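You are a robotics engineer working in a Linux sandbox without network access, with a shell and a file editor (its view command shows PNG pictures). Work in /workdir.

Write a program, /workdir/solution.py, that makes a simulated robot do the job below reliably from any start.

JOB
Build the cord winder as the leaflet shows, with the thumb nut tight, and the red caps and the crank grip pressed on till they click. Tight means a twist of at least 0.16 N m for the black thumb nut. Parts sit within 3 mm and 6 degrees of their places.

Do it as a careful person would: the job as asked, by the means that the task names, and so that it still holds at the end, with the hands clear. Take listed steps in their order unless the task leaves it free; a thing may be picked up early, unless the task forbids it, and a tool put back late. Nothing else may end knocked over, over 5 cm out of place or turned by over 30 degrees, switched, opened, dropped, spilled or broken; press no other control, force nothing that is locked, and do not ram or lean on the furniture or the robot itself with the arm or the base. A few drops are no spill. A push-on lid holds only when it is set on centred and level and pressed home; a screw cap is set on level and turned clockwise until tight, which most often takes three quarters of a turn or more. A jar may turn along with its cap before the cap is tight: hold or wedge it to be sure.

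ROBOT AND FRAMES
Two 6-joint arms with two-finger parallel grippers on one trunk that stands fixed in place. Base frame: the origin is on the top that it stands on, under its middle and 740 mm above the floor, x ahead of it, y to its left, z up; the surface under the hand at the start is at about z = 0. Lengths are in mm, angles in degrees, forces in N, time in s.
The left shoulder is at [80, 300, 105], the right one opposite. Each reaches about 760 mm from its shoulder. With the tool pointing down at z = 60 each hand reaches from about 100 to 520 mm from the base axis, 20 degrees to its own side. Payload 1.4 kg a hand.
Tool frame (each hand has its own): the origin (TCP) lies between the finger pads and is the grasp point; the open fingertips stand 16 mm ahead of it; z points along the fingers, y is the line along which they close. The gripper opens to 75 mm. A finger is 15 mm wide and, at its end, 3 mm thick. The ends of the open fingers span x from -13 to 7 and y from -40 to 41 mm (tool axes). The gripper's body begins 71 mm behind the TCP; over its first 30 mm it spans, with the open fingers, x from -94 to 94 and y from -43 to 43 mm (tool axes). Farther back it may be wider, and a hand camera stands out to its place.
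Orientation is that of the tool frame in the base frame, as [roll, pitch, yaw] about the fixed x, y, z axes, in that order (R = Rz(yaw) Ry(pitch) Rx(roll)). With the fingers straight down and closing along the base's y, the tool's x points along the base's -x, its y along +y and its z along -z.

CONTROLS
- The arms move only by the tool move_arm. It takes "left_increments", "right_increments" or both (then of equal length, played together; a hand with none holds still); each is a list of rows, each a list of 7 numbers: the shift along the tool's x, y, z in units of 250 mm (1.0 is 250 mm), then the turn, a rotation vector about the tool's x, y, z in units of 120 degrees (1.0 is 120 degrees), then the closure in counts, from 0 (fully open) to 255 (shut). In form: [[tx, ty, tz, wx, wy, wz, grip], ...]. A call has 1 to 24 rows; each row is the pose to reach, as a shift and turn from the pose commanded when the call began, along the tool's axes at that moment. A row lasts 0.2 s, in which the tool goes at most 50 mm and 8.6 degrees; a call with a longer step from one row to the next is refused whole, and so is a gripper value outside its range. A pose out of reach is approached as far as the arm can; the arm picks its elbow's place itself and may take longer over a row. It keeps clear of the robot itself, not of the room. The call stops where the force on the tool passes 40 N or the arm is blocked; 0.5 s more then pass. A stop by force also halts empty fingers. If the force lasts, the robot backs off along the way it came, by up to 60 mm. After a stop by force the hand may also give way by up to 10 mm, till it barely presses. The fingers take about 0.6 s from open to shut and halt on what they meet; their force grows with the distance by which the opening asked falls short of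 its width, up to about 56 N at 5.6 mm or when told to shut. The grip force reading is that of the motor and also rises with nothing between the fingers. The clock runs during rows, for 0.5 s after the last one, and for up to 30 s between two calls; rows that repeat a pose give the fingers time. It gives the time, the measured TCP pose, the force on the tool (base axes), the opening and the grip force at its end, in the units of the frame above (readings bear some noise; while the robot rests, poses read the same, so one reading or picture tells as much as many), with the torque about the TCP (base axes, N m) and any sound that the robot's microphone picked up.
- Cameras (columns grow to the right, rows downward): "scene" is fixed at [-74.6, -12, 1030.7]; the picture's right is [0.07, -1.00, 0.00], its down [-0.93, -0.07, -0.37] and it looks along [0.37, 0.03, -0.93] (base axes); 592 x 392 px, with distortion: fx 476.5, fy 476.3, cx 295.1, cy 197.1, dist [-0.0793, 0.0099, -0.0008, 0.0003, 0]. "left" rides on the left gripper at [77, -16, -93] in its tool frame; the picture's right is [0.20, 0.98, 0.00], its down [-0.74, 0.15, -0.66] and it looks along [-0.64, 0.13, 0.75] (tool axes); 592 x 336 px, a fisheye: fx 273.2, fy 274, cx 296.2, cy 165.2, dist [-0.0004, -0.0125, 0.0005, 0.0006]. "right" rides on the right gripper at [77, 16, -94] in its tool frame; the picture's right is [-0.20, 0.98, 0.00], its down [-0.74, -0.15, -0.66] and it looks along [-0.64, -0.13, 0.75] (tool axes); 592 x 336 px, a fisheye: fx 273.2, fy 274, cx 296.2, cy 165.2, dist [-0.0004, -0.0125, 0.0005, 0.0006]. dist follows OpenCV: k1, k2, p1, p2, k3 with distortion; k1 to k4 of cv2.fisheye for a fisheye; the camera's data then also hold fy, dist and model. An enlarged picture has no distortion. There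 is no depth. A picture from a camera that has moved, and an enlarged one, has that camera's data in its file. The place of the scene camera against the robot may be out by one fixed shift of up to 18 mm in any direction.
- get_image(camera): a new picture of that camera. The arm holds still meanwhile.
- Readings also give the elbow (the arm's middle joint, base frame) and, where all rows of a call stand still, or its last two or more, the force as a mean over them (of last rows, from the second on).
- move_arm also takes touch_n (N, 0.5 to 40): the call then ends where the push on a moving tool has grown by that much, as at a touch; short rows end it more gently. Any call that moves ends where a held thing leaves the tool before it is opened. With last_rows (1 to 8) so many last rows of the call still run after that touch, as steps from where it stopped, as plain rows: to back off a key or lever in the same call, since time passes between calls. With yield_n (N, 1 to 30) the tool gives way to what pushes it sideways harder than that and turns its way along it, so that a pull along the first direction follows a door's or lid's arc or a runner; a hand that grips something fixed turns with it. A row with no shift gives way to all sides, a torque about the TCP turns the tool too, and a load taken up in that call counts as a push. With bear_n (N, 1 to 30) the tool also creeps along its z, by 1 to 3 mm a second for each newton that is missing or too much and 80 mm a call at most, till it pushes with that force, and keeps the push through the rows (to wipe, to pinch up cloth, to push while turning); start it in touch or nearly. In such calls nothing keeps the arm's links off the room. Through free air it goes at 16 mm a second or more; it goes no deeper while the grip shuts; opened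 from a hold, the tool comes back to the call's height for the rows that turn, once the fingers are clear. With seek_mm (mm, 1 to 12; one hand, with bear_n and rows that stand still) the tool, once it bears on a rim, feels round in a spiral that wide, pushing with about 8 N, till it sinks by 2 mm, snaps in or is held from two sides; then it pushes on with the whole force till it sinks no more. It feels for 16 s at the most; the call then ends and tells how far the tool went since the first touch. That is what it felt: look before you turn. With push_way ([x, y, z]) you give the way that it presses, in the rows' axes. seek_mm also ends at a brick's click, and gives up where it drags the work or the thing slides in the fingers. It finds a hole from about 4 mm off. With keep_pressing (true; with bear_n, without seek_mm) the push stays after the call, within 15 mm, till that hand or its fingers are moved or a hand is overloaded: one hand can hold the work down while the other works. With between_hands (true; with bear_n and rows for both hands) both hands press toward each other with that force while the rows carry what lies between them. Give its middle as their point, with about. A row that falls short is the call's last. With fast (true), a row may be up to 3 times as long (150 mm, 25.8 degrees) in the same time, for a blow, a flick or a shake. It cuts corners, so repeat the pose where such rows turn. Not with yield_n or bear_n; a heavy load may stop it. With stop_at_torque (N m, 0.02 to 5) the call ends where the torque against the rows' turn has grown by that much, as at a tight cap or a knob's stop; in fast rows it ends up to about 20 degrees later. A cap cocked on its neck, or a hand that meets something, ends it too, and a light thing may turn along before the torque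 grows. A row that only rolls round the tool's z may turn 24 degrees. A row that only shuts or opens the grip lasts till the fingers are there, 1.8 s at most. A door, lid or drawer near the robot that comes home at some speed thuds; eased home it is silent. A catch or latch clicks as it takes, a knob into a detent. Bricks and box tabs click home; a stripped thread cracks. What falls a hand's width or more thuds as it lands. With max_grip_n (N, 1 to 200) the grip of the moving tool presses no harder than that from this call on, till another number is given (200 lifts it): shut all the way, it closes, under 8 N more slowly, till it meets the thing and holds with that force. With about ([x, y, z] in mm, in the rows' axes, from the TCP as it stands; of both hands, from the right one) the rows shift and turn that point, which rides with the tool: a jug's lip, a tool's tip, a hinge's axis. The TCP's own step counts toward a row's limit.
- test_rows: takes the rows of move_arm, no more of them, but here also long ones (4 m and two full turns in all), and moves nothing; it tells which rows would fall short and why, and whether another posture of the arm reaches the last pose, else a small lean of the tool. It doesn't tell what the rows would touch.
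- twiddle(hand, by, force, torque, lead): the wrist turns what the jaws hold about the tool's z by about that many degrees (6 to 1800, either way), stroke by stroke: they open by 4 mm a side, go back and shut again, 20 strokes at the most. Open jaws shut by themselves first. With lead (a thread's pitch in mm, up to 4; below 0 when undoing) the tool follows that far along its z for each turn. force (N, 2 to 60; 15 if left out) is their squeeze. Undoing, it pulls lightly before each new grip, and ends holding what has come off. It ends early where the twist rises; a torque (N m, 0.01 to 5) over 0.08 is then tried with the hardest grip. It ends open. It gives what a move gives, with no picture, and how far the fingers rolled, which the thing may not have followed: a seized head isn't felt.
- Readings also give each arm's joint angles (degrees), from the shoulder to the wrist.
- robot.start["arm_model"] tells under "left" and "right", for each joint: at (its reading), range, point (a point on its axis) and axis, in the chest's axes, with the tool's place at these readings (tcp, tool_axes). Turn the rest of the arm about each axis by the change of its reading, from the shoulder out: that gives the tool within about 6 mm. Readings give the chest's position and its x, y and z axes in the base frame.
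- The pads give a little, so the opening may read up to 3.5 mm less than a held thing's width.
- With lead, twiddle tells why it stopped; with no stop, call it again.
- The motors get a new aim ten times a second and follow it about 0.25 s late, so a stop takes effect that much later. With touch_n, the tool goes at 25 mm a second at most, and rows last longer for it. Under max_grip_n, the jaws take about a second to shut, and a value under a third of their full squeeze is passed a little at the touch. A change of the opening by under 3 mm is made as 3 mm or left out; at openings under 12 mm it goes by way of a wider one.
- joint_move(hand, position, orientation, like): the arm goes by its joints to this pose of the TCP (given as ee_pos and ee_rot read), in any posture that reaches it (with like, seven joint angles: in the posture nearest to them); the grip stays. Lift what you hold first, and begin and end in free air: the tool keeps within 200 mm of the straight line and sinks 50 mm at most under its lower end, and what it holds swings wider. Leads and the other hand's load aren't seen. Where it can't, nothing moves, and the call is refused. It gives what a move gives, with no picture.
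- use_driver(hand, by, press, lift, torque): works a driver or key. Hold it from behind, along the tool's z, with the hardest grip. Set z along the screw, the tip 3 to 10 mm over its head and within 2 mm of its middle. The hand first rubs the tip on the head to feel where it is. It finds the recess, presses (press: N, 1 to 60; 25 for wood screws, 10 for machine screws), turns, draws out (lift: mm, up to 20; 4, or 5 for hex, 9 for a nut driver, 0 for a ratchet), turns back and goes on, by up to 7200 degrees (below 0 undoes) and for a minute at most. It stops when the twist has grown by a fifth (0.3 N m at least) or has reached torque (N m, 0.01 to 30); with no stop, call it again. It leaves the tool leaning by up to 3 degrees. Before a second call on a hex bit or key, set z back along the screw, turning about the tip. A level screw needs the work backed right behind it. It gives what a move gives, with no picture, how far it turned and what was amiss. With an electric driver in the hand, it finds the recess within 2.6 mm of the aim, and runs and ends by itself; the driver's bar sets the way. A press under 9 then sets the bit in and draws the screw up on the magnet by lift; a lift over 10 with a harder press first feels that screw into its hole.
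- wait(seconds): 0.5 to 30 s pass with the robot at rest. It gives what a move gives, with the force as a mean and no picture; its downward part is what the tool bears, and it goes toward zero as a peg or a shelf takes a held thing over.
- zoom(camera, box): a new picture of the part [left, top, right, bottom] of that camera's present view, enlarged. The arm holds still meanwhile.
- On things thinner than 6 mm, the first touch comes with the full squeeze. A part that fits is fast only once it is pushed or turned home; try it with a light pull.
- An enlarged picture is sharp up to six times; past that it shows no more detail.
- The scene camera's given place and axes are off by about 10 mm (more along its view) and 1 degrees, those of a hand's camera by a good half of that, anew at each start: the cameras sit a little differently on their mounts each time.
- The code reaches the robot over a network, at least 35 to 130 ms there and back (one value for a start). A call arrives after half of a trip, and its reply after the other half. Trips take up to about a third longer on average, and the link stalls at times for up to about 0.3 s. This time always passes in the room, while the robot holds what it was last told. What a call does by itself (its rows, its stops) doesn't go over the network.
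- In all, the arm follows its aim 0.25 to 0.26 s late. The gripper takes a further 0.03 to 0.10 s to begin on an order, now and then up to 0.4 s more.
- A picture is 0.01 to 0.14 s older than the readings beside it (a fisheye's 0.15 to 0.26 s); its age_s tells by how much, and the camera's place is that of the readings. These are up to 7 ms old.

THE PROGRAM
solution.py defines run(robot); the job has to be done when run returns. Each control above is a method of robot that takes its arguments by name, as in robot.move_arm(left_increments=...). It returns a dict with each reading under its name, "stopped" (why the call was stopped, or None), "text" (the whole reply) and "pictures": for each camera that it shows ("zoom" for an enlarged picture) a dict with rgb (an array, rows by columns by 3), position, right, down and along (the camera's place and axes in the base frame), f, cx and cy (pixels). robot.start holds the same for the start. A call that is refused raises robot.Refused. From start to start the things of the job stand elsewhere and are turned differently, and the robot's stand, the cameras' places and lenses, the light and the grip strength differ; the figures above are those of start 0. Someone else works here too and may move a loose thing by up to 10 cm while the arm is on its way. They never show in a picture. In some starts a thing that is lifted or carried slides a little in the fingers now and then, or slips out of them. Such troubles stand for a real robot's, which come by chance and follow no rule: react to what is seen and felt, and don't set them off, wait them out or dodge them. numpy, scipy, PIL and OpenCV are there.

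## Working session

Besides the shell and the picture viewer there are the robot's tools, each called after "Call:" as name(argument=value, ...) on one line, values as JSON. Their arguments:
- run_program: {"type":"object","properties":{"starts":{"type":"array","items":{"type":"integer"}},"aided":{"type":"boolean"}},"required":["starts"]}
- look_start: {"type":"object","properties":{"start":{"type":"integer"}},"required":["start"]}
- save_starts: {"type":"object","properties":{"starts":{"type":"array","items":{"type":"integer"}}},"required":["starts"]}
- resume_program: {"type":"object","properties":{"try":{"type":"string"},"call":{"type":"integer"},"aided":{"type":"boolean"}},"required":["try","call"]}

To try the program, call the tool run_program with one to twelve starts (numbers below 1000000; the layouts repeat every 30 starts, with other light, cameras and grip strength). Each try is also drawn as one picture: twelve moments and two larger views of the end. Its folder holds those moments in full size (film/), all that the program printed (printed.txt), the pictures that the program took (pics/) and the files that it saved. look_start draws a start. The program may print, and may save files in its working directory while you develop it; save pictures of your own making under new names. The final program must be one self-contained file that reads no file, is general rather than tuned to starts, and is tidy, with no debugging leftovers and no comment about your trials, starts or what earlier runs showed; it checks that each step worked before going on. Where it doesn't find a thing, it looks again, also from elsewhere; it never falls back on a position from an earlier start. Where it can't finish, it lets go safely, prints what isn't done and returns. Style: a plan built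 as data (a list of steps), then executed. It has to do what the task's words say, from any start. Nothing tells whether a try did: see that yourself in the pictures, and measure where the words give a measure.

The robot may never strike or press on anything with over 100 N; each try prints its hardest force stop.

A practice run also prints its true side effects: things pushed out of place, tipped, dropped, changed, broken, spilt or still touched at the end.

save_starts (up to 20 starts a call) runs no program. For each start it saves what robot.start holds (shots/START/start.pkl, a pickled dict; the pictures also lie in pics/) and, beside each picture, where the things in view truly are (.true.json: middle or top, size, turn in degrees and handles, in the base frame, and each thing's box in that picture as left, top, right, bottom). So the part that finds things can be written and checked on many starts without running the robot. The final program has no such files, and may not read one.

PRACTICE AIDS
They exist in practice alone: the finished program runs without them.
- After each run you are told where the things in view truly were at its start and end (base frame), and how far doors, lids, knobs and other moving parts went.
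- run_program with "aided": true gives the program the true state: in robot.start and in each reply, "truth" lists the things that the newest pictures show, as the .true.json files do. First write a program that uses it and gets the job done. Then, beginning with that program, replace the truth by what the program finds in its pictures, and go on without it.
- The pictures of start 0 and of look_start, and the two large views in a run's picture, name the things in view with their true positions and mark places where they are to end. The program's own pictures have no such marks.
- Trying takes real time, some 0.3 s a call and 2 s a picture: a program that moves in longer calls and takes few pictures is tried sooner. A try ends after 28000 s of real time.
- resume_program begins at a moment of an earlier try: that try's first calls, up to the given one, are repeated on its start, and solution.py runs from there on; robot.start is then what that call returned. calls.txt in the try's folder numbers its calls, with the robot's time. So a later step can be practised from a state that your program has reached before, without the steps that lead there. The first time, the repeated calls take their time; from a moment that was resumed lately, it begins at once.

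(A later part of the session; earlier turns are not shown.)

View /workdir/tmp/a.png

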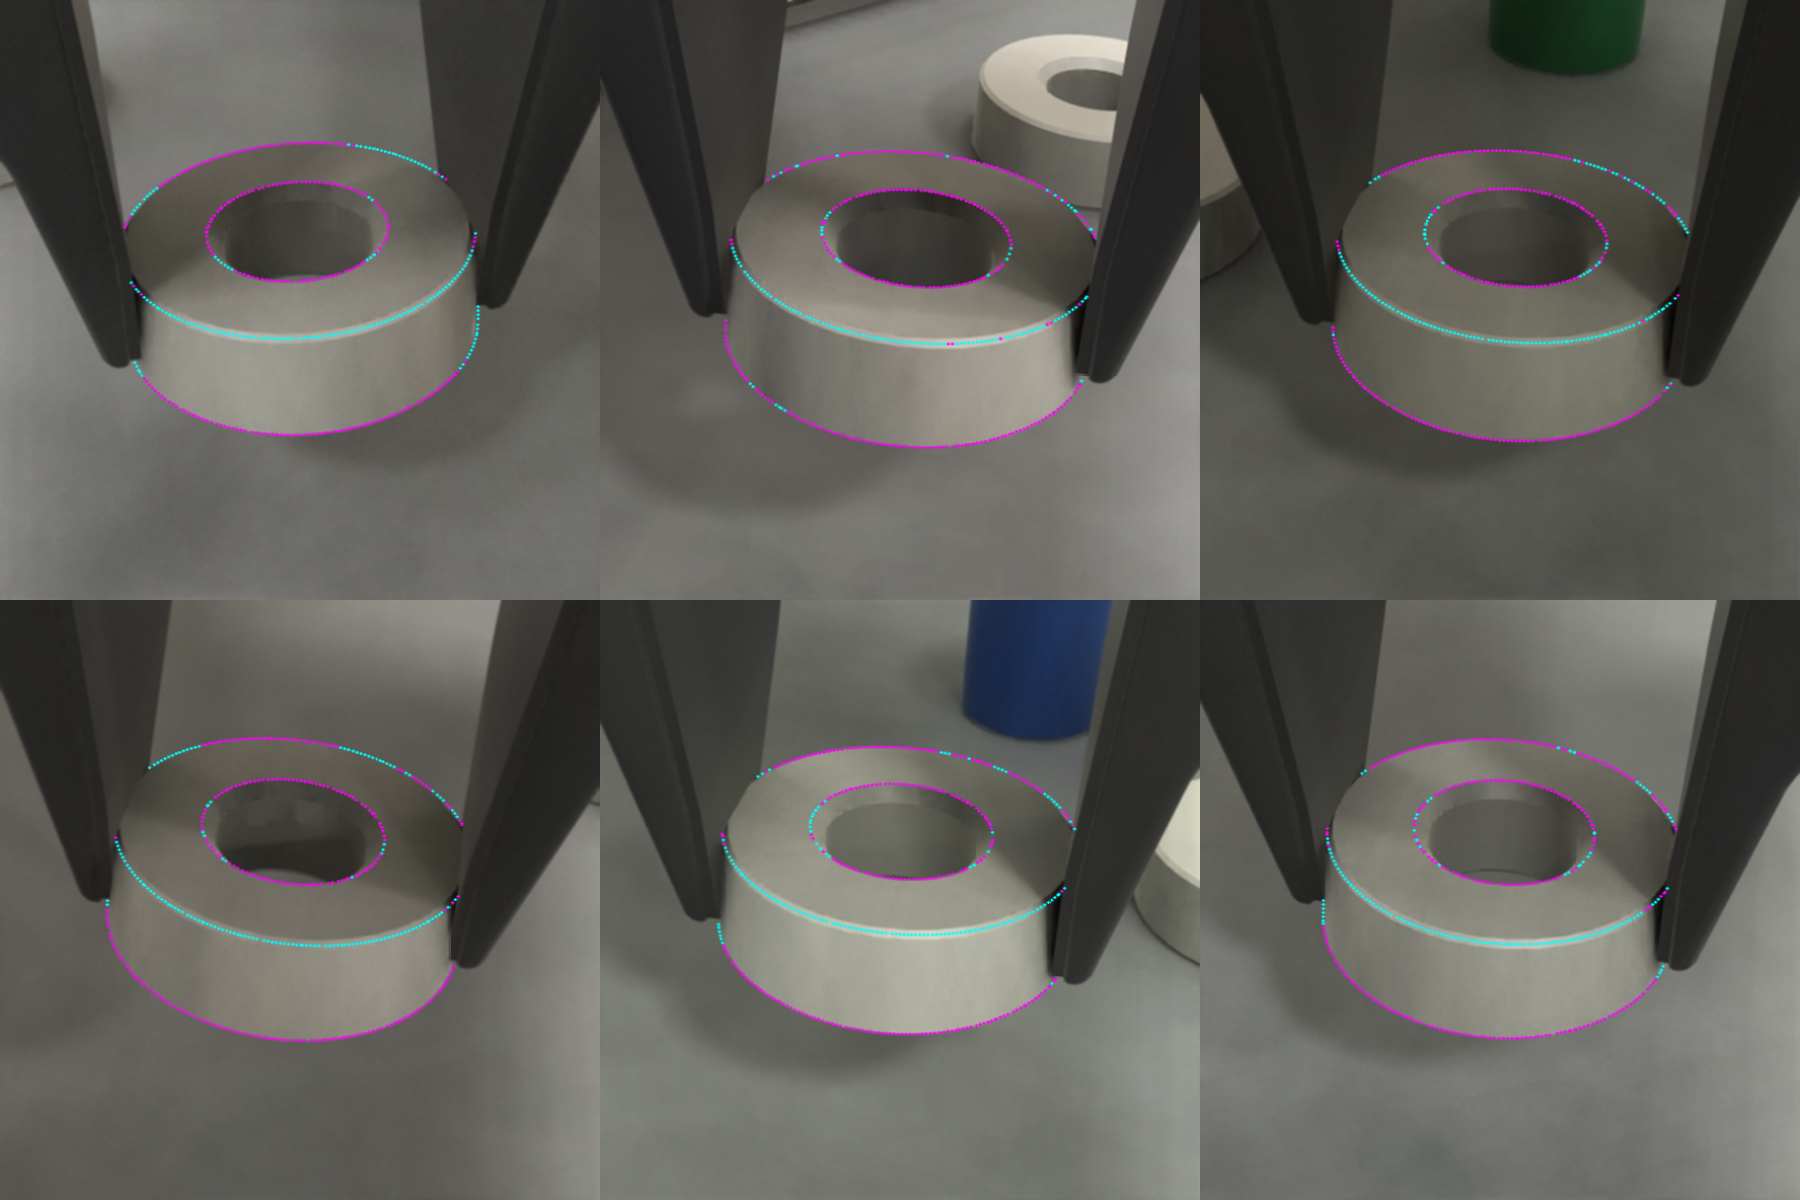

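```bash
cd /workdir && ls && wc -l src/*.py && cat build.sh && ls runs | tail -20
```

```text
__pycache__
ba.py
bench.py
build.sh
dev.py
dims.py
exp_run.py
explib.py
fing1.py
fingdef.py
harness.py
jl.py
kin.py
lg.sh
mont.py
ms.py
old
pics
plot.py
runs
shots
show.py
solution.py
src
start0
t1.py
t10.py
t11.py
t12.py
t13.py
t14.py
t15.py
t2.py
t3.py
t4.py
t5.py
t6.py
t7.py
t8.py
t9.py
tmp
vis0.py
x1.py
x2.py
x3.py
x4.py
x5.py
  231 src/a_geom.py
   86 src/b_shapes.py
  301 src/c_vision.py
  233 src/d_arm.py
  258 src/e_table.py
  167 src/f_survey.py
  116 src/g_grasp.py
  549 src/h_work.py
 1941 total
#!/bin/bash
# [STOP=n] [FROM=runs/x/state_NN.pkl] build.sh [extra files...]: library + extras + harness
cd /workdir && cat src/*.py "$@" harness.py > solution.py
echo "_STOP = ${STOP:-99}" >> solution.py
if [ -n "$FROM" ]; then echo "_STATE = '$(base64 -w0 $FROM)'" >> solution.py; python3 -c "import pickle;print('resume at call',pickle.load(open('$FROM','rb'))['n'])"; else echo "_STATE = None" >> solution.py; fi
python3 -m py_compile solution.py
024_start7
024_start8
024_start9
025_start0
025_start1
025_start2
025_start3
025_start5
025_start6
025_start7
025_start8
025_start9
026_start30
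026_start31
026_start32
026_start33
026_start34
026_start35
026_start37
026_start38
```

```bash
cd /workdir && cat src/a_geom.py src/b_shapes.py
```

```text
"""Builds the cord winder with both arms, guided by the hand cameras.

Each hand camera is first calibrated on its own fingers and each arm on the base plate, whose
middle is the origin of the working frame. Lengths are in mm; poses are 4 x 4 matrices.
"""
import math
from functools import cached_property

import cv2
import numpy as np
from scipy.optimize import least_squares
from scipy.spatial import ConvexHull, cKDTree
from scipy.spatial.transform import Rotation

UP = np.array([0.0, 0.0, 1.0])
FAR = 30.0


# ------------------------------------------------------------------ poses

def shift(x=0.0, y=0.0, z=0.0):
    pose = np.eye(4)
    pose[:3, 3] = x, y, z
    return pose


def spin(axis, degrees):
    """A turn about the x (0), y (1) or z (2) axis."""
    pose = np.eye(4)
    i, j = (axis + 1) % 3, (axis + 2) % 3
    pose[i, i] = pose[j, j] = math.cos(math.radians(degrees))
    pose[j, i] = math.sin(math.radians(degrees))
    pose[i, j] = -pose[j, i]
    return pose


def inverse(pose):
    result = np.eye(4)
    result[:3, :3] = pose[:3, :3].T
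    result[:3, 3] = -pose[:3, 3] @ pose[:3, :3]
    return result


def carry(pose, points):
    return np.asarray(points, float) @ pose[:3, :3].T + pose[:3, 3]


def motion(step, centre):
    """The move that turns by step[3:] (radians) about centre and shifts by step[:3]."""
    pose = np.eye(4)
    pose[:3, :3] = cv2.Rodrigues(np.array(step[3:], float))[0]
    pose[:3, 3] = centre + np.asarray(step[:3]) - pose[:3, :3] @ centre
    return pose


def step_of(pose, centre):
    """The inverse of motion()."""
    turn = Rotation.from_matrix(pose[:3, :3]).as_rotvec()
    return np.r_[carry(pose, centre) - centre, turn]


def unit(vectors):
    return vectors / (np.linalg.norm(vectors, axis=-1, keepdims=True) + 1e-12)


def heading(vector):
    return math.degrees(math.atan2(vector[1], vector[0]))


def wrap(degrees, period=360.0):
    return (degrees + period / 2) % period - period / 2


def lean(pose):
    """The angle between the pose's z axis and the vertical."""
    return math.degrees(math.acos(np.clip(pose[2, 2], -1, 1)))


def aligning(axis, target):
    """The shortest turn (a rotation vector) that takes one unit vector to another."""
    normal = np.cross(axis, target)
    return unit(normal) * math.atan2(np.linalg.norm(normal), axis @ target)


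# ------------------------------------------------------------------ arm kinematics

SIDES = {"left": 1, "right": -1}
FINGERS_DOWN = spin(1, 180)
WRIST_TO_TOOL = FINGERS_DOWN @ shift(44, 0, 166.25)
UPPER_ARM, FOREARM, FOREARM_RISE, WRIST_LINK = 264.0, 245.0, 60.0, 74.0
JOINT_LOW = np.array([-140, -80, 8, -85, 8, -113])
JOINT_HIGH = np.array([165, 110, 168, 85, 172, 113])


def links(side, q):
    """Poses of the shoulder, the elbow, the forearm's end, the wrist and the tool."""
    shoulder = shift(60, 300 * side, 105) @ spin(2, -side * q[0]) @ shift(20)
    elbow = shoulder @ spin(1, q[1]) @ shift(z=UPPER_ARM)
    forearm = elbow @ spin(1, q[2] - 90) @ shift(FOREARM, 0, FOREARM_RISE)
    wrist = forearm @ spin(1, q[3] - 90) @ shift(z=-WRIST_LINK)
    tool = wrist @ spin(0, side * (q[4] - 90)) @ spin(2, side * q[5]) @ WRIST_TO_TOOL
    return shoulder, elbow, forearm, wrist, tool


def solve_joints(side, tool):
    """Joint angles for a tool pose; not numbers where it is out of reach."""
    wrist = shift(-60, -300 * side, -105) @ tool @ inverse(WRIST_TO_TOOL)
    swing = heading(wrist[:2, 3])
    wrist = spin(2, -swing) @ wrist
    pitch = math.atan2(wrist[0, 2], wrist[2, 2])
    out = wrist[0, 3] + WRIST_LINK * math.sin(pitch) - 20
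    up = wrist[2, 3] + WRIST_LINK * math.cos(pitch)
    span = math.hypot(out, up)
    cosine = (UPPER_ARM ** 2 + span ** 2 - FOREARM ** 2 - FOREARM_RISE ** 2) / (2 * UPPER_ARM * span)
    if abs(cosine) > 1:
        return np.full(6, np.nan)
    upper = math.atan2(out, up) - math.acos(cosine)
    fore = math.atan2(out - UPPER_ARM * math.sin(upper), up - UPPER_ARM * math.cos(upper))
    fore += math.atan2(FOREARM_RISE, FOREARM)
    q = np.degrees([0, upper, fore - upper, pitch - fore, -side * math.asin(np.clip(wrist[1, 2], -1, 1)),
                    side * math.atan2(wrist[1, 0], wrist[1, 1])])
    return q + [-side * swing, 0, 0, 180, 90, 0]


def joint_room(q):
    """Degrees left to the nearest joint limit; negative where the pose is out of reach."""
    return -90.0 if np.isnan(q[0]) else float(np.minimum(q - JOINT_LOW, JOINT_HIGH - q).min())


def hand_pose(position, bearing, tilt):
    """The tool at position, its fingers leaning by tilt from straight down toward the bearing."""
    return shift(*position) @ spin(2, bearing) @ spin(1, -tilt) @ FINGERS_DOWN


# ------------------------------------------------------------------ solids

class Solid:
    """A convex piece of a thing.

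    Its colour is None where it only hides what lies behind it; rim is the height of an edge that
    shows even where it isn't on the outline.
    """

    def __init__(self, points, colour=None, rim=np.nan):
        self.points, self.colour = np.array(points, float), colour
        hull = ConvexHull(self.points)
        self.faces = hull.equations
        face = np.repeat(np.arange(len(self.faces)), 3)
        corner = np.tile([0, 1, 2], len(self.faces))
        other = hull.neighbors.ravel()
        flatness = np.sum(self.faces[face, :3] * self.faces[other, :3], axis=1)
        real = (face < other) & (flatness < 1 - 1e-9)
        ends = np.c_[hull.simplices[face, (corner + 1) % 3], hull.simplices[face, (corner + 2) % 3]]
        self.edges, self.edge_faces = ends[real], np.c_[face, other][real]
        self.creased = np.all(self.points[self.edges, 2] == rim, axis=1)
        self.planes = self.faces[np.unique(self.faces.round(5), axis=0, return_index=True)[1]]
        self.centre = (self.points.min(0) + self.points.max(0)) / 2
        self.radius = np.linalg.norm(self.points - self.centre, axis=1).max()

    @cached_property
    def cloud(self):
        """Points some 5 mm apart that stand for the solid where clearances are reckoned."""
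        low, high = self.points.min(0), self.points.max(0)
        axes = [np.linspace(a, b, int((b - a) / 5) + 2) for a, b in zip(low, high)]
        grid = np.stack(np.meshgrid(*axes), axis=-1).reshape(-1, 3)
        depth = grid @ self.planes[:, :3].T + self.planes[:, 3]
        onto = grid - self.planes[depth.argmax(1), :3] * depth.max(1)[:, None]
        points = np.vstack([self.points, onto[np.abs(depth.max(1)) < 3]])
        return points[np.unique(np.round(points / 4), axis=0, return_index=True)[1]]

    def distance(self, points):
        """At least how far the nearest of the points is; negative where one lies inside."""
        spans = np.linalg.norm(points - self.centre, axis=1) - self.radius
        near = points[spans < FAR]
        return min(FAR, (near @ self.planes[:, :3].T + self.planes[:, 3]).max(1).min()) if len(near) else FAR

    def entry(self, origin, rays):
        """How far each ray runs before it enters the solid."""
        result = np.full(len(rays), np.inf)
        offset = self.centre - origin
        near = np.flatnonzero(offset @ offset - (rays @ offset) ** 2 < self.radius ** 2)
        if len(near):
            slope = rays[near] @ self.planes[:, :3].T + 1e-12
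            run = -(self.planes[:, :3] @ origin + self.planes[:, 3]) / slope
            enter = np.where(slope < 0, run, -np.inf).max(1)
            leave = np.where(slope > 0, run, np.inf).min(1)
            result[near] = np.where((enter < leave) & (enter > 0), enter, np.inf)
        return result


def lathe(profile, at=(0.0, 0.0)):
    """Corners of a turned piece whose profile is a list of (radius, height)."""
    count = 16 + 4 * int(3 * math.sqrt(max(radius for radius, _ in profile)))
    angle = np.arange(count) * 2 * math.pi / count
    return np.vstack([np.c_[at[0] + radius * np.cos(angle), at[1] + radius * np.sin(angle),
                            np.full(count, height)] for radius, height in profile])


def block(low, high, rounding=0.0):
    """Corners of a box with rounded edges."""
    low, high = np.array(low, float), np.array(high, float)
    signs = np.array([(x, y, z) for x in (-1, 1) for y in (-1, 1) for z in (-1, 1)])
    fan = [np.roll(way, k) for way in ((1, 0, 0), (1, 1, 0), (1, 0.41, 0), (0.41, 1, 0), (1, 1, 1))
           for k in range(3)]
    corner = (high - low) / 2 - rounding + unit(np.array(fan)) * rounding
    return np.unique(((low + high) / 2 + signs[:, None] * corner).reshape(-1, 3), axis=0)


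def hole(radius, height, at=(0.0, 0.0)):
    """The mouth of a hole in a face that looks up, just under that face."""
    return Solid(lathe([(radius - 0.5, height - 0.02), (radius, height + 0.02)], at), "hole")


def around(radius, first=0.0):
    """Six places evenly spread on a circle."""
    return [(radius * math.cos(angle), radius * math.sin(angle))
            for angle in np.radians(first + 60 * np.arange(6))]


class Body:
    def __init__(self, solids, pose):
        self.solids, self.pose = solids, pose

    def moved(self, move):
        return Body(self.solids, move @ self.pose)

    def corners(self):
        return carry(self.pose, np.vstack([solid.points for solid in self.solids]))

    def cloud(self):
        return carry(self.pose, np.vstack([solid.cloud for solid in self.solids]))


# ------------------------------------------------------------------ the things of the job

SHAFT, SHAFT_TOP = (0.0, 55.0), 140.8
PINS, PIN_TOP = [(21.0, -85.0), (-21.0, -85.0)], 86.2
STUDS, STUD_TOP = around(52.0, 30), 23.5
CRANK, CRANK_TOP = (-60.6, 0.0), 26.5

PLATE = [
    Solid(block((-64.9, -130, -1.5), (64.9, 130, 15.1), 4.2), "plate"),
    Solid(block((-41.9, -105.2, 5), (41.9, -64.8, 46.4), 3.4), "plate"),
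    Solid(lathe([(14.9, 8), (14.9, 20.4)], SHAFT), "plate"),
    Solid(lathe([(6, 10), (6, 126), (5.3, 126.7)], SHAFT), "steel"),
    Solid(lathe([(3.9, 110), (3.9, SHAFT_TOP - 0.7), (3.2, SHAFT_TOP)], SHAFT), "steel"),
    *[Solid(lathe([(4, 35), (4, PIN_TOP - 0.7), (3.3, PIN_TOP)], at), "steel") for at in PINS],
    *[Solid(lathe([(4.8, 15), (4.3, 16.2), (2.2, 17.4)], (x, y)), "steel") for x in (-54, 54) for y in (-119, 119)],
]
LEAFLET_WIDTH, LEAFLET_LEAN = 424.0, shift(z=3) @ spin(1, 30)
LEAFLET = [Solid(carry(LEAFLET_LEAN, block((-2, -215, -3), (2, 215, 303))))]


def disc(colour, hub_top):
    return [Solid(lathe([(74.3, 0), (75, 0.7), (75, 7.3), (74.3, 8)]), colour),
            Solid(lathe([(15, 2), (15, hub_top - 0.7), (14.3, hub_top)]), colour), hole(6.4, hub_top)]


class Kind:
    """A kind of loose part. It stands on z = 0 and is gripped where it is width wide, with the
    fingertips at the height tips."""

    def __init__(self, name, count, width, tips, solids):
        self.name, self.count, self.width, self.tips, self.solids = name, count, width, tips, solids
        corners = np.vstack([solid.points for solid in solids])
        self.radius, self.height = np.hypot(*corners[:, :2].T).max(), corners[:, 2].max()
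        self.colour = solids[0].colour
        self.marks = np.array([solid.centre for solid in solids if np.hypot(*solid.centre[:2]) > 5])


ROLLER = Kind("grey roller", 2, 34, 10, [
    Solid(lathe([(16.8, 0), (17, 0.2), (17, 6.7), (15, 15.01)]), "grey"),
    Solid(lathe([(15, 14.99), (17, 23.3), (17, 29.8), (16.8, 30)]), "grey", rim=29.8), hole(4.7, 29.3)])
CAP = Kind("red cap", 2, 18, 3, [Solid(lathe([(8.7, 0), (9, 0.3), (9, 12.4), (6.8, 16)]), "red")])
RING = Kind("white ring", 2, 30, 1.5, [
    Solid(lathe([(14.4, 0), (15, 0.6), (15, 9.4), (14.4, 10)]), "white", rim=10), hole(7.6, 10)])
PEG = Kind("blue peg", 6, 20, 26, [
    Solid(lathe([(10, 0), (10, 50)]), "blue"), Solid(lathe([(5.1, 45), (5.1, 58.5), (3.05, 62)]), "blue")])
NUT = Kind("black thumb nut", 1, 35, 5, [
    Solid(lathe([(17, 6), (17, 16.5), (16.7, 18)]), "black", rim=18),
    Solid(lathe([(10, 0), (10, 7)]), "black"), hole(4.3, 18)])
GRIP = Kind("green crank grip", 1, 22, 12, [Solid(lathe([(10.8, 0), (11, 0.2), (11, 33), (8, 40)]), "green")])
ORANGE = Kind("orange disc", 1, 30, 12, disc("orange", 32) + [
    Solid(lathe([(5, 2), (5, STUD_TOP - 3.3), (3.4, STUD_TOP)], at), "steel") for at in STUDS])
YELLOW = Kind("yellow disc", 1, 30, 11, disc("yellow", 28) + [hole(5.7, 8, at) for at in STUDS] + [
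    Solid(lathe([(3.6, 2), (3.6, CRANK_TOP - 0.8), (3, CRANK_TOP)], CRANK), "steel")])
KINDS = [ORANGE, YELLOW, PEG, GRIP, CAP, NUT, ROLLER, RING]


# ------------------------------------------------------------------ the hands

# Cross-sections of the finger on the +y side, from its tip to its root.
FINGER_SECTIONS = np.array([
    [(5.97, 0, 16), (5.97, 3.01, 16), (-6.66, 0, 15.32), (-6.66, 2.6, 15.32)],
    [(6.25, 0.6, -10.65), (6.25, 7.39, -10.65), (-30.26, 1.12, -10.39), (-30.26, 5, -10.39)],
    [(6.66, 1.44, -47.82), (6.66, 22.47, -47.82), (-56.21, 2.48, -42.4), (-56.21, 8, -42.4)],
    [(6.01, 1.76, -61.94), (6.01, 24.4, -61.94), (-64.34, 3.28, -61.43), (-64.34, 20.4, -61.43)]])
FINGERS = {side: [Solid(FINGER_SECTIONS[k:k + 2].reshape(-1, 3) * [1, side, 1], "black" if k < 2 else None)
                  for k in range(3)] + [Solid(block((-94, side * 12 - 13, -80), (9, side * 12 + 13, -57)))]
           for side in (1, -1)}
# The web from the back of each finger to its slide, which the camera doesn't see.
WEBS = {side: [Solid(np.array([(-30, 0, -8), (-30, 6, -8), (-94, 0, -54), (-94, 25, -54), (-30, 0, -57), (-30, 25, -57)])
                     * [1, side, 1])] for side in (1, -1)}
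PALM = [Solid(block((-95, -46, -97), (9, 46, -62))), Solid(block((-95, -30, -200), (-13, 30, -95), 12))]
WRIST_MOTOR = Solid(block((-45, -35, -33), (98, 35, 110), 15))
FULL_OPENING = 75.0


def fingers(tool, opening, shapes=FINGERS):
    return [Body(shapes[side], tool @ shift(y=side * opening / 2)) for side in (1, -1)]


def camera_solids(mount):
    """The camera at its place on the hand, and the bar that holds it."""
    case = carry(mount, block((-16, -16, -34), (16, 16, 3)))
    bar = np.vstack([carry(mount, block((-9, -9, -34), (9, 9, -20))), block((-20, -10, -144), (-10, 10, -126))])
    return [Solid(case), Solid(bar)]
```

```bash
cd /workdir && cat src/c_vision.py
```

```text
# ------------------------------------------------------------------ pictures

def ramp(values, zero, one):
    return np.clip((values - zero) / (one - zero), 0, 1)


# How much a pixel looks like each colour, from the logarithms of its red and blue over its
# green and of its brightness, all against the grey of the table.
COLOURS = {
    "red": lambda r, b, v: ramp(r, 0.4, 0.9) * ramp(b, -0.6, -0.35),
    "orange": lambda r, b, v: ramp(r, 0.25, 0.4) * ramp(b, -0.4, -0.75),
    "yellow": lambda r, b, v: ramp(r, 0.42, 0.3) * ramp(r, -0.25, -0.1) * ramp(b, -0.45, -0.9),
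    "blue": lambda r, b, v: ramp(b, 0.2, 0.45) * ramp(r, -0.1, -0.3),
    "green": lambda r, b, v: ramp(r, -0.45, -0.7) * ramp(b, -0.33, -0.5),
    "plate": lambda r, b, v: ramp(r, -0.1, -0.24) * ramp(b, 0.1, 0.0) * ramp(b, -0.65, -0.45),
    "white": lambda r, b, v: ramp(v, 0.04, 0.16) * ramp(np.hypot(r, b), 0.3, 0.2),
    "grey": lambda r, b, v: ramp(v, -0.15, -0.35) * ramp(v, -1.7, -1.3) * ramp(np.hypot(r, b), 0.3, 0.18),
    "black": lambda r, b, v: ramp(v, -0.6, -1.0) * ramp(np.hypot(r, b), 0.4, 0.25),
}


def table_grey(rgb):
    """The logarithm of the table's colour in a picture that shows much of it."""
    logs = np.log(rgb[::4, ::4].reshape(-1, 3) + 4.0)
    plain = logs[(np.ptp(logs, axis=1) < 0.3) & (logs[:, 1] > math.log(70))]
    return np.median(plain, axis=0)


def sample(image, pixels):
    """The image at an array of (column, row) places."""
    flat = np.nan_to_num(pixels.reshape(-1, 2)).astype(np.float32)
    padded = np.resize(flat, (len(flat) // 512 + 1, 512, 2))
    values = cv2.remap(image, padded, None, cv2.INTER_LINEAR, borderMode=cv2.BORDER_REPLICATE)
    return values.reshape(-1, *image.shape[2:])[:len(flat)].reshape(pixels.shape[:-1] + image.shape[2:])


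class View:
    """An enlarged picture, the pose of its camera and the bodies of the hand that carries it."""

    def __init__(self, picture, camera, hand, grey):
        self.image = cv2.GaussianBlur(picture["rgb"].astype(np.float32), (0, 0), 0.8)
        self.focal, self.middle = picture["f"], np.array([picture["cx"], picture["cy"]])
        self.size = np.array(self.image.shape[1::-1])
        self.camera, self.hand, self.grey, self.maps = camera, hand, grey, {}

    def local(self, points):
        return (points - self.camera[:3, 3]) @ self.camera[:3, :3]

    def project(self, points):
        local = self.local(points)
        return self.focal * local[..., :2] / np.maximum(local[..., 2:], 1e-3) + self.middle

    def rays(self, pixels):
        flat = (np.atleast_2d(pixels) - self.middle) / self.focal
        return unit(np.c_[flat, np.ones(len(flat))] @ self.camera[:3, :3].T)

    def shows(self, pixels, border=0):
        return np.all((pixels > border) & (pixels < self.size - 1 - border), axis=-1)

    def scale(self, points):
        """Pixels to a millimetre at these points; none behind the camera."""
        depth = self.local(points)[..., 2]
        return self.focal / np.maximum(depth, 20) * (depth > 20)

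    def near(self, body, others, reach=10.0):
        """Those of the others that may lie before or behind the body, or within reach of that."""
        def box(corners, margin):
            pixels = self.project(corners)
            return pixels.min(0) - margin, pixels.max(0) + margin

        low, high = box(body.corners(), reach * self.scale(body.pose[:3, 3]))
        boxes = [box(other.corners(), 0) for other in others]
        return [other for other, (first, last) in zip(others, boxes) if np.all((first < high) & (last > low))]

    def clarity(self, body, others):
        """How well the view shows the body: its scale, lessened by what is hidden or out of the picture."""
        points = body.cloud()
        points = points[::len(points) // 60 + 1]
        pixels = self.project(points)
        if not self.shows(pixels).any():
            return 0.0
        reach = self.cast(self.near(body, others + self.hand), pixels)[0]
        seen = self.shows(pixels, 4) & (reach > np.linalg.norm(points - self.camera[:3, 3], axis=1) - 3)
        return self.scale(points).mean() * seen.mean() ** 4

    def colour(self, name):
        """For each pixel, how much it looks like the named colour (0 to 1)."""
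        if name not in self.maps:
            logs = np.log(self.image + 4) - self.grey
            red, blue, value = logs[..., 0] - logs[..., 1], logs[..., 2] - logs[..., 1], logs[..., 1]
            if name in ("white", "grey"):
                value = value - self.shade(value, np.hypot(red, blue))
            self.maps[name] = COLOURS[name](red, blue, value).astype(np.float32)
        return self.maps[name]

    def shade(self, value, tint):
        """The slowly changing brightness of the bare table."""
        bare = ((tint < 0.1) & (value > -0.45) & (value < 0.2))[::8, ::8].astype(np.float32)
        width = max(6.0, self.focal / 80)
        total = cv2.GaussianBlur(bare * value[::8, ::8].astype(np.float32), (0, 0), width)
        return cv2.resize(total / (cv2.GaussianBlur(bare, (0, 0), width) + 0.02), tuple(self.size))

    def cover(self, bodies, grow=0):
        """A mask of the pixels that the bodies take up."""
        mask = np.zeros(self.image.shape[:2], np.uint8)
        for body in bodies:
            for solid in body.solids:
                points = carry(body.pose, solid.points)
                points = points[self.local(points)[:, 2] > 5]
                if len(points) > 2:
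                    corners = np.clip(self.project(points), -20000, 20000).round().astype(np.int32)
                    cv2.fillConvexPoly(mask, cv2.convexHull(corners), 1)
        return cv2.dilate(mask, np.ones((2 * grow + 1, 2 * grow + 1), np.uint8))

    def cast(self, bodies, pixels):
        """For each pixel, the distance to the first solid behind it and that solid's number."""
        rays = self.rays(pixels)
        reach, owner, number = np.full(len(rays), np.inf), np.full(len(rays), -1), 0
        for body in bodies:
            origin, turned = carry(inverse(body.pose), self.camera[:3, 3]), rays @ body.pose[:3, :3]
            for solid in body.solids:
                run = solid.entry(origin, turned) - (2.5 if solid.colour == "hole" else 0)
                owner[run < reach] = number
                reach = np.minimum(reach, run)
                number += 1
        return reach, owner


class Outline:
    """Places on the edges of the targets that a view should show, with their outward normals."""

    def __init__(self, view, targets, others, gap=4.0):
        solids = [(body, solid) for body in targets + others for solid in body.solids]
        own = sum(len(body.solids) for body in targets)
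        rows = np.vstack([np.empty((0, 8))] + [self.trace(view, body, solid, number, gap)
                                               for number, (body, solid) in enumerate(solids[:own])
                                               if solid.colour])
        rows = rows[view.shows(view.project(rows[:, :3]), 4) & (view.local(rows[:, :3])[:, 2] > 10)]
        pixels, normals = view.project(rows[:, :3]), rows[:, 3:5]
        reach, owner = view.cast(targets + others, np.vstack([pixels - normals, pixels + 2 * normals]))
        colours = np.array([solid.colour or "" for _, solid in solids] + ["none"])
        inner, outer = colours[owner].reshape(2, -1)
        behind = reach[len(rows):] - np.linalg.norm(rows[:, :3] - view.camera[:3, 3], axis=1)
        crease = (rows[:, 6] > 0) & (owner[len(rows):] == rows[:, 5])
        border = (behind > 2) | ((inner != outer) & (behind > -3) & (owner[len(rows):] < own))
        keep = (owner[:len(rows)] == rows[:, 5]) & (crease | ((rows[:, 6] == 0) & border))
        self.points, self.normals, self.pixels = rows[keep, :3], normals[keep], pixels[keep]
        self.solid, self.edge = rows[keep, 5].astype(int), rows[keep, 7]
        self.inner, self.outer = inner[keep], outer[keep]

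    @staticmethod
    def trace(view, body, solid, number, gap):
        eye = carry(inverse(body.pose), view.camera[:3, 3])
        facing = (solid.faces[:, :3] @ eye + solid.faces[:, 3] > 0)[solid.edge_faces]
        crease = facing.all(1)
        chosen = np.flatnonzero((facing[:, 0] != facing[:, 1]) | (crease & solid.creased))
        first, second = solid.points[solid.edges[chosen].T]
        across = np.cross(unit(first - eye), unit(second - eye))
        lengths = view.focal * np.linalg.norm(across, axis=1)
        starts = np.r_[0, np.cumsum(lengths)]
        marks = np.arange(gap / 2, starts[-1], gap)
        edge = np.searchsorted(starts, marks) - 1
        along = (marks - starts[edge]) / lengths[edge]
        points = first[edge] + (second - first)[edge] * along[:, None]
        outward = across[edge] * np.sign(np.sum(across[edge] * (points - solid.centre), axis=1))[:, None]
        normals = unit((outward @ body.pose[:3, :3].T @ view.camera[:3, :3])[:, :2])
        return np.c_[carry(body.pose, points), normals, np.full(len(marks), number),
                     crease[chosen][edge], chosen[edge] + along]

    def profiles(self, image, steps):
        """The image along each normal, averaged a little along the edge."""
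        lines = self.pixels[:, None] + self.normals[:, None] * steps[:, None]
        tangents = (self.normals[:, ::-1] * [-1, 1])[:, None]
        return sum(sample(image, lines + tangents * side) for side in (-1.5, 0, 1.5)) / 3

    def offsets(self, view, window, by_colour):
        """How far out the picture's edge lies at each place, and whether one was found there."""
        pitch = max(0.5, window / 12)
        steps = np.arange(-round(window / pitch) - 2, round(window / pitch) + 3) * pitch
        if by_colour:
            strength = np.zeros((len(self.pixels), len(steps) - 4))
            for name in set(self.inner) & set(COLOURS):
                chosen = (self.inner == name) & (self.outer != name)
                level = self.profiles(view.colour(name), steps)[chosen]
                strength[chosen] = level[:, :-4] - level[:, 4:]
            least = 0.2
        else:
            level = self.profiles(view.image, steps)
            strength = np.linalg.norm(level[:, 4:] - level[:, :-4], axis=2)
            least = 3.0 + 0.02 * level.mean(axis=(1, 2))
        steps = steps[2:-2]
        before, at, after = strength[:, :-2], strength[:, 1:-1], strength[:, 2:]
        merit = np.where((at >= before) & (at > after), at * np.exp(-(steps[1:-1] / window) ** 2), 0)
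        best = np.arange(len(merit)), merit.argmax(1)
        bend = np.minimum(before[best] - 2 * at[best] + after[best], -1e-6)
        fine = np.clip(0.5 * (before[best] - after[best]) / bend, -0.5, 0.5)
        return steps[1:-1][best[1]] + fine * pitch, (merit[best] > 0) & (at[best] > least)

    def gradients(self, view):
        """Pixels along each normal for a millimetre's shift of its place."""
        local = view.local(self.points)
        away = -np.sum(self.normals * local[:, :2], axis=1) / local[:, 2]
        return (view.focal / local[:, 2:] * np.c_[self.normals, away]) @ view.camera[:3, :3].T


def narrowing(widest):
    """Windows for the rounds of a fit, from the widest down to a few pixels."""
    return [widest * 0.64 ** k for k in range(8) if widest * 0.64 ** k > 4]


SLACK = 0.15


class Fit:
    """The rigid move that brings targets onto their edges in one or more views.

    shots: (view, targets, others) each; spread: how far the move about centre may go (mm for
    the shift, degrees for the turn); windows: pixels searched in each round, first by colour
    and then by contrast; axes: a pose along whose axes the spread is given; slack: how much
    larger or smaller than its model each solid may look (mm).
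    """

    def __init__(self, shots, centre, spread, colour_windows=(), windows=(5, 4, 3, 2.5, 2, 2), axes=np.eye(4),
                 slack=0.01):
        self.centre, self.move = centre, np.eye(4)
        turned = np.kron(np.eye(2), axes[:3, :3])
        prior = turned @ np.diag(1 / np.r_[spread[:3], np.radians(spread[3:])] ** 2) @ turned.T
        rounds = [(window, True) for window in colour_windows] + [(window, False) for window in windows]
        for window, by_colour in rounds:
            slopes, offsets, found, noise = self.measure(shots, window, by_colour)
            step, pull = np.zeros((2, slopes.shape[1]))
            stiffness = np.eye(len(step)) / slack ** 2
            stiffness[:6, :6], pull[:6] = prior, prior @ step_of(self.move, centre)
            for limit in window * np.array([1.2, 0.9, 0.7]):
                misfit = offsets - slopes @ step
                weights = found * np.clip(1 - (misfit / limit) ** 2, 0, 1) ** 2 / noise ** 2
                information = slopes.T @ (slopes * weights[:, None])
                step = np.linalg.solve(information + stiffness, slopes.T @ (weights * offsets) - pull)
            self.move = motion(step[:6], carry(self.move, centre)) @ self.move
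        self.information, self.count = information[:6, :6], len(found)
        self.matched = found & (np.abs(offsets - slopes @ step) < 1.2 * noise)
        self.quality = self.matched.sum() / (self.count + 5.0)

    def measure(self, shots, window, by_colour):
        columns, self.outlines = [], []
        for view, targets, others in shots:
            outline = Outline(view, [body.moved(self.move) for body in targets], others)
            gradients = outline.gradients(view)
            scales = np.linalg.norm(gradients, axis=1)
            growth = np.eye(sum(len(body.solids) for body in targets))[outline.solid] * scales[:, None]
            slopes = np.c_[gradients, np.cross(outline.points - carry(self.move, self.centre), gradients), growth]
            noise = np.hypot(0.3 * window, 0.06 * scales)
            columns.append((slopes, *outline.offsets(view, window, by_colour), noise))
            self.outlines.append(outline)
        return [np.concatenate(column) for column in zip(*columns)]


def search(view, targets, others, centre, reach, level):
    """The shift, within reach, at which the targets best match the view in edges and colour.

    With level the shift is horizontal, else square to the line of sight.
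    """
    outline = Outline(view, targets, others)
    if len(outline.pixels) < 12:
        return np.eye(4)
    scale = view.focal / view.local(centre)[2]
    coarse = max(1, round(np.ptp(outline.pixels, axis=0).max() / 60))
    half = int(reach * scale / coarse) + 1

    def shrunk(image):
        image = image[:view.size[1] // coarse * coarse, :view.size[0] // coarse * coarse]
        return cv2.resize(image, None, fx=1 / coarse, fy=1 / coarse, interpolation=cv2.INTER_AREA)

    hidden = shrunk(view.cover(view.hand, coarse).astype(np.float32)) > 0

    def total(image, pixels):
        image = cv2.copyMakeBorder(np.where(hidden, 0.3, image), *[half + 4] * 4, cv2.BORDER_CONSTANT, value=0.3)
        cells = np.round((pixels + 0.5) / coarse - 0.5).astype(int) + 4
        return sum(image[y:y + 2 * half + 1, x:x + 2 * half + 1] for x, y in cells)

    logs = shrunk(np.log(view.image + 12))
    across, down = cv2.Sobel(logs, -1, 1, 0) / 8, cv2.Sobel(logs, -1, 0, 1) / 8
    slopes = [np.linalg.norm(math.cos(angle) * across + math.sin(angle) * down, axis=2)
              for angle in np.arange(6) * math.pi / 6]
    facing = np.round(np.arctan2(outline.normals[:, 1], outline.normals[:, 0]) * 6 / math.pi).astype(int) % 6
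    score = np.zeros((2 * half + 1, 2 * half + 1))
    for k in range(6):
        edges = np.tanh(np.maximum(slopes[k] - 0.7 * slopes[k - 3], 0) / 0.06)
        score += total(edges + cv2.dilate(edges, np.ones((3, 3))), outline.pixels[facing == k])
    for name in set(outline.inner) & set(COLOURS):
        chosen = (outline.inner == name) & (outline.outer != name)
        colour, inward = shrunk(view.colour(name)), 2.5 * coarse * outline.normals[chosen]
        score += 1.5 * total(colour, outline.pixels[chosen] - inward)
        score += total(1 - colour, outline.pixels[chosen] + inward)
    row, column = np.unravel_index(score.argmax(), score.shape)
    ray = view.rays(view.project(centre) + coarse * np.array([column - half, row - half]))[0]
    offset = centre - view.camera[:3, 3]
    run = offset[2] / min(ray[2], -0.05) if level else np.linalg.norm(offset)
    return shift(*(run * ray - offset))
```

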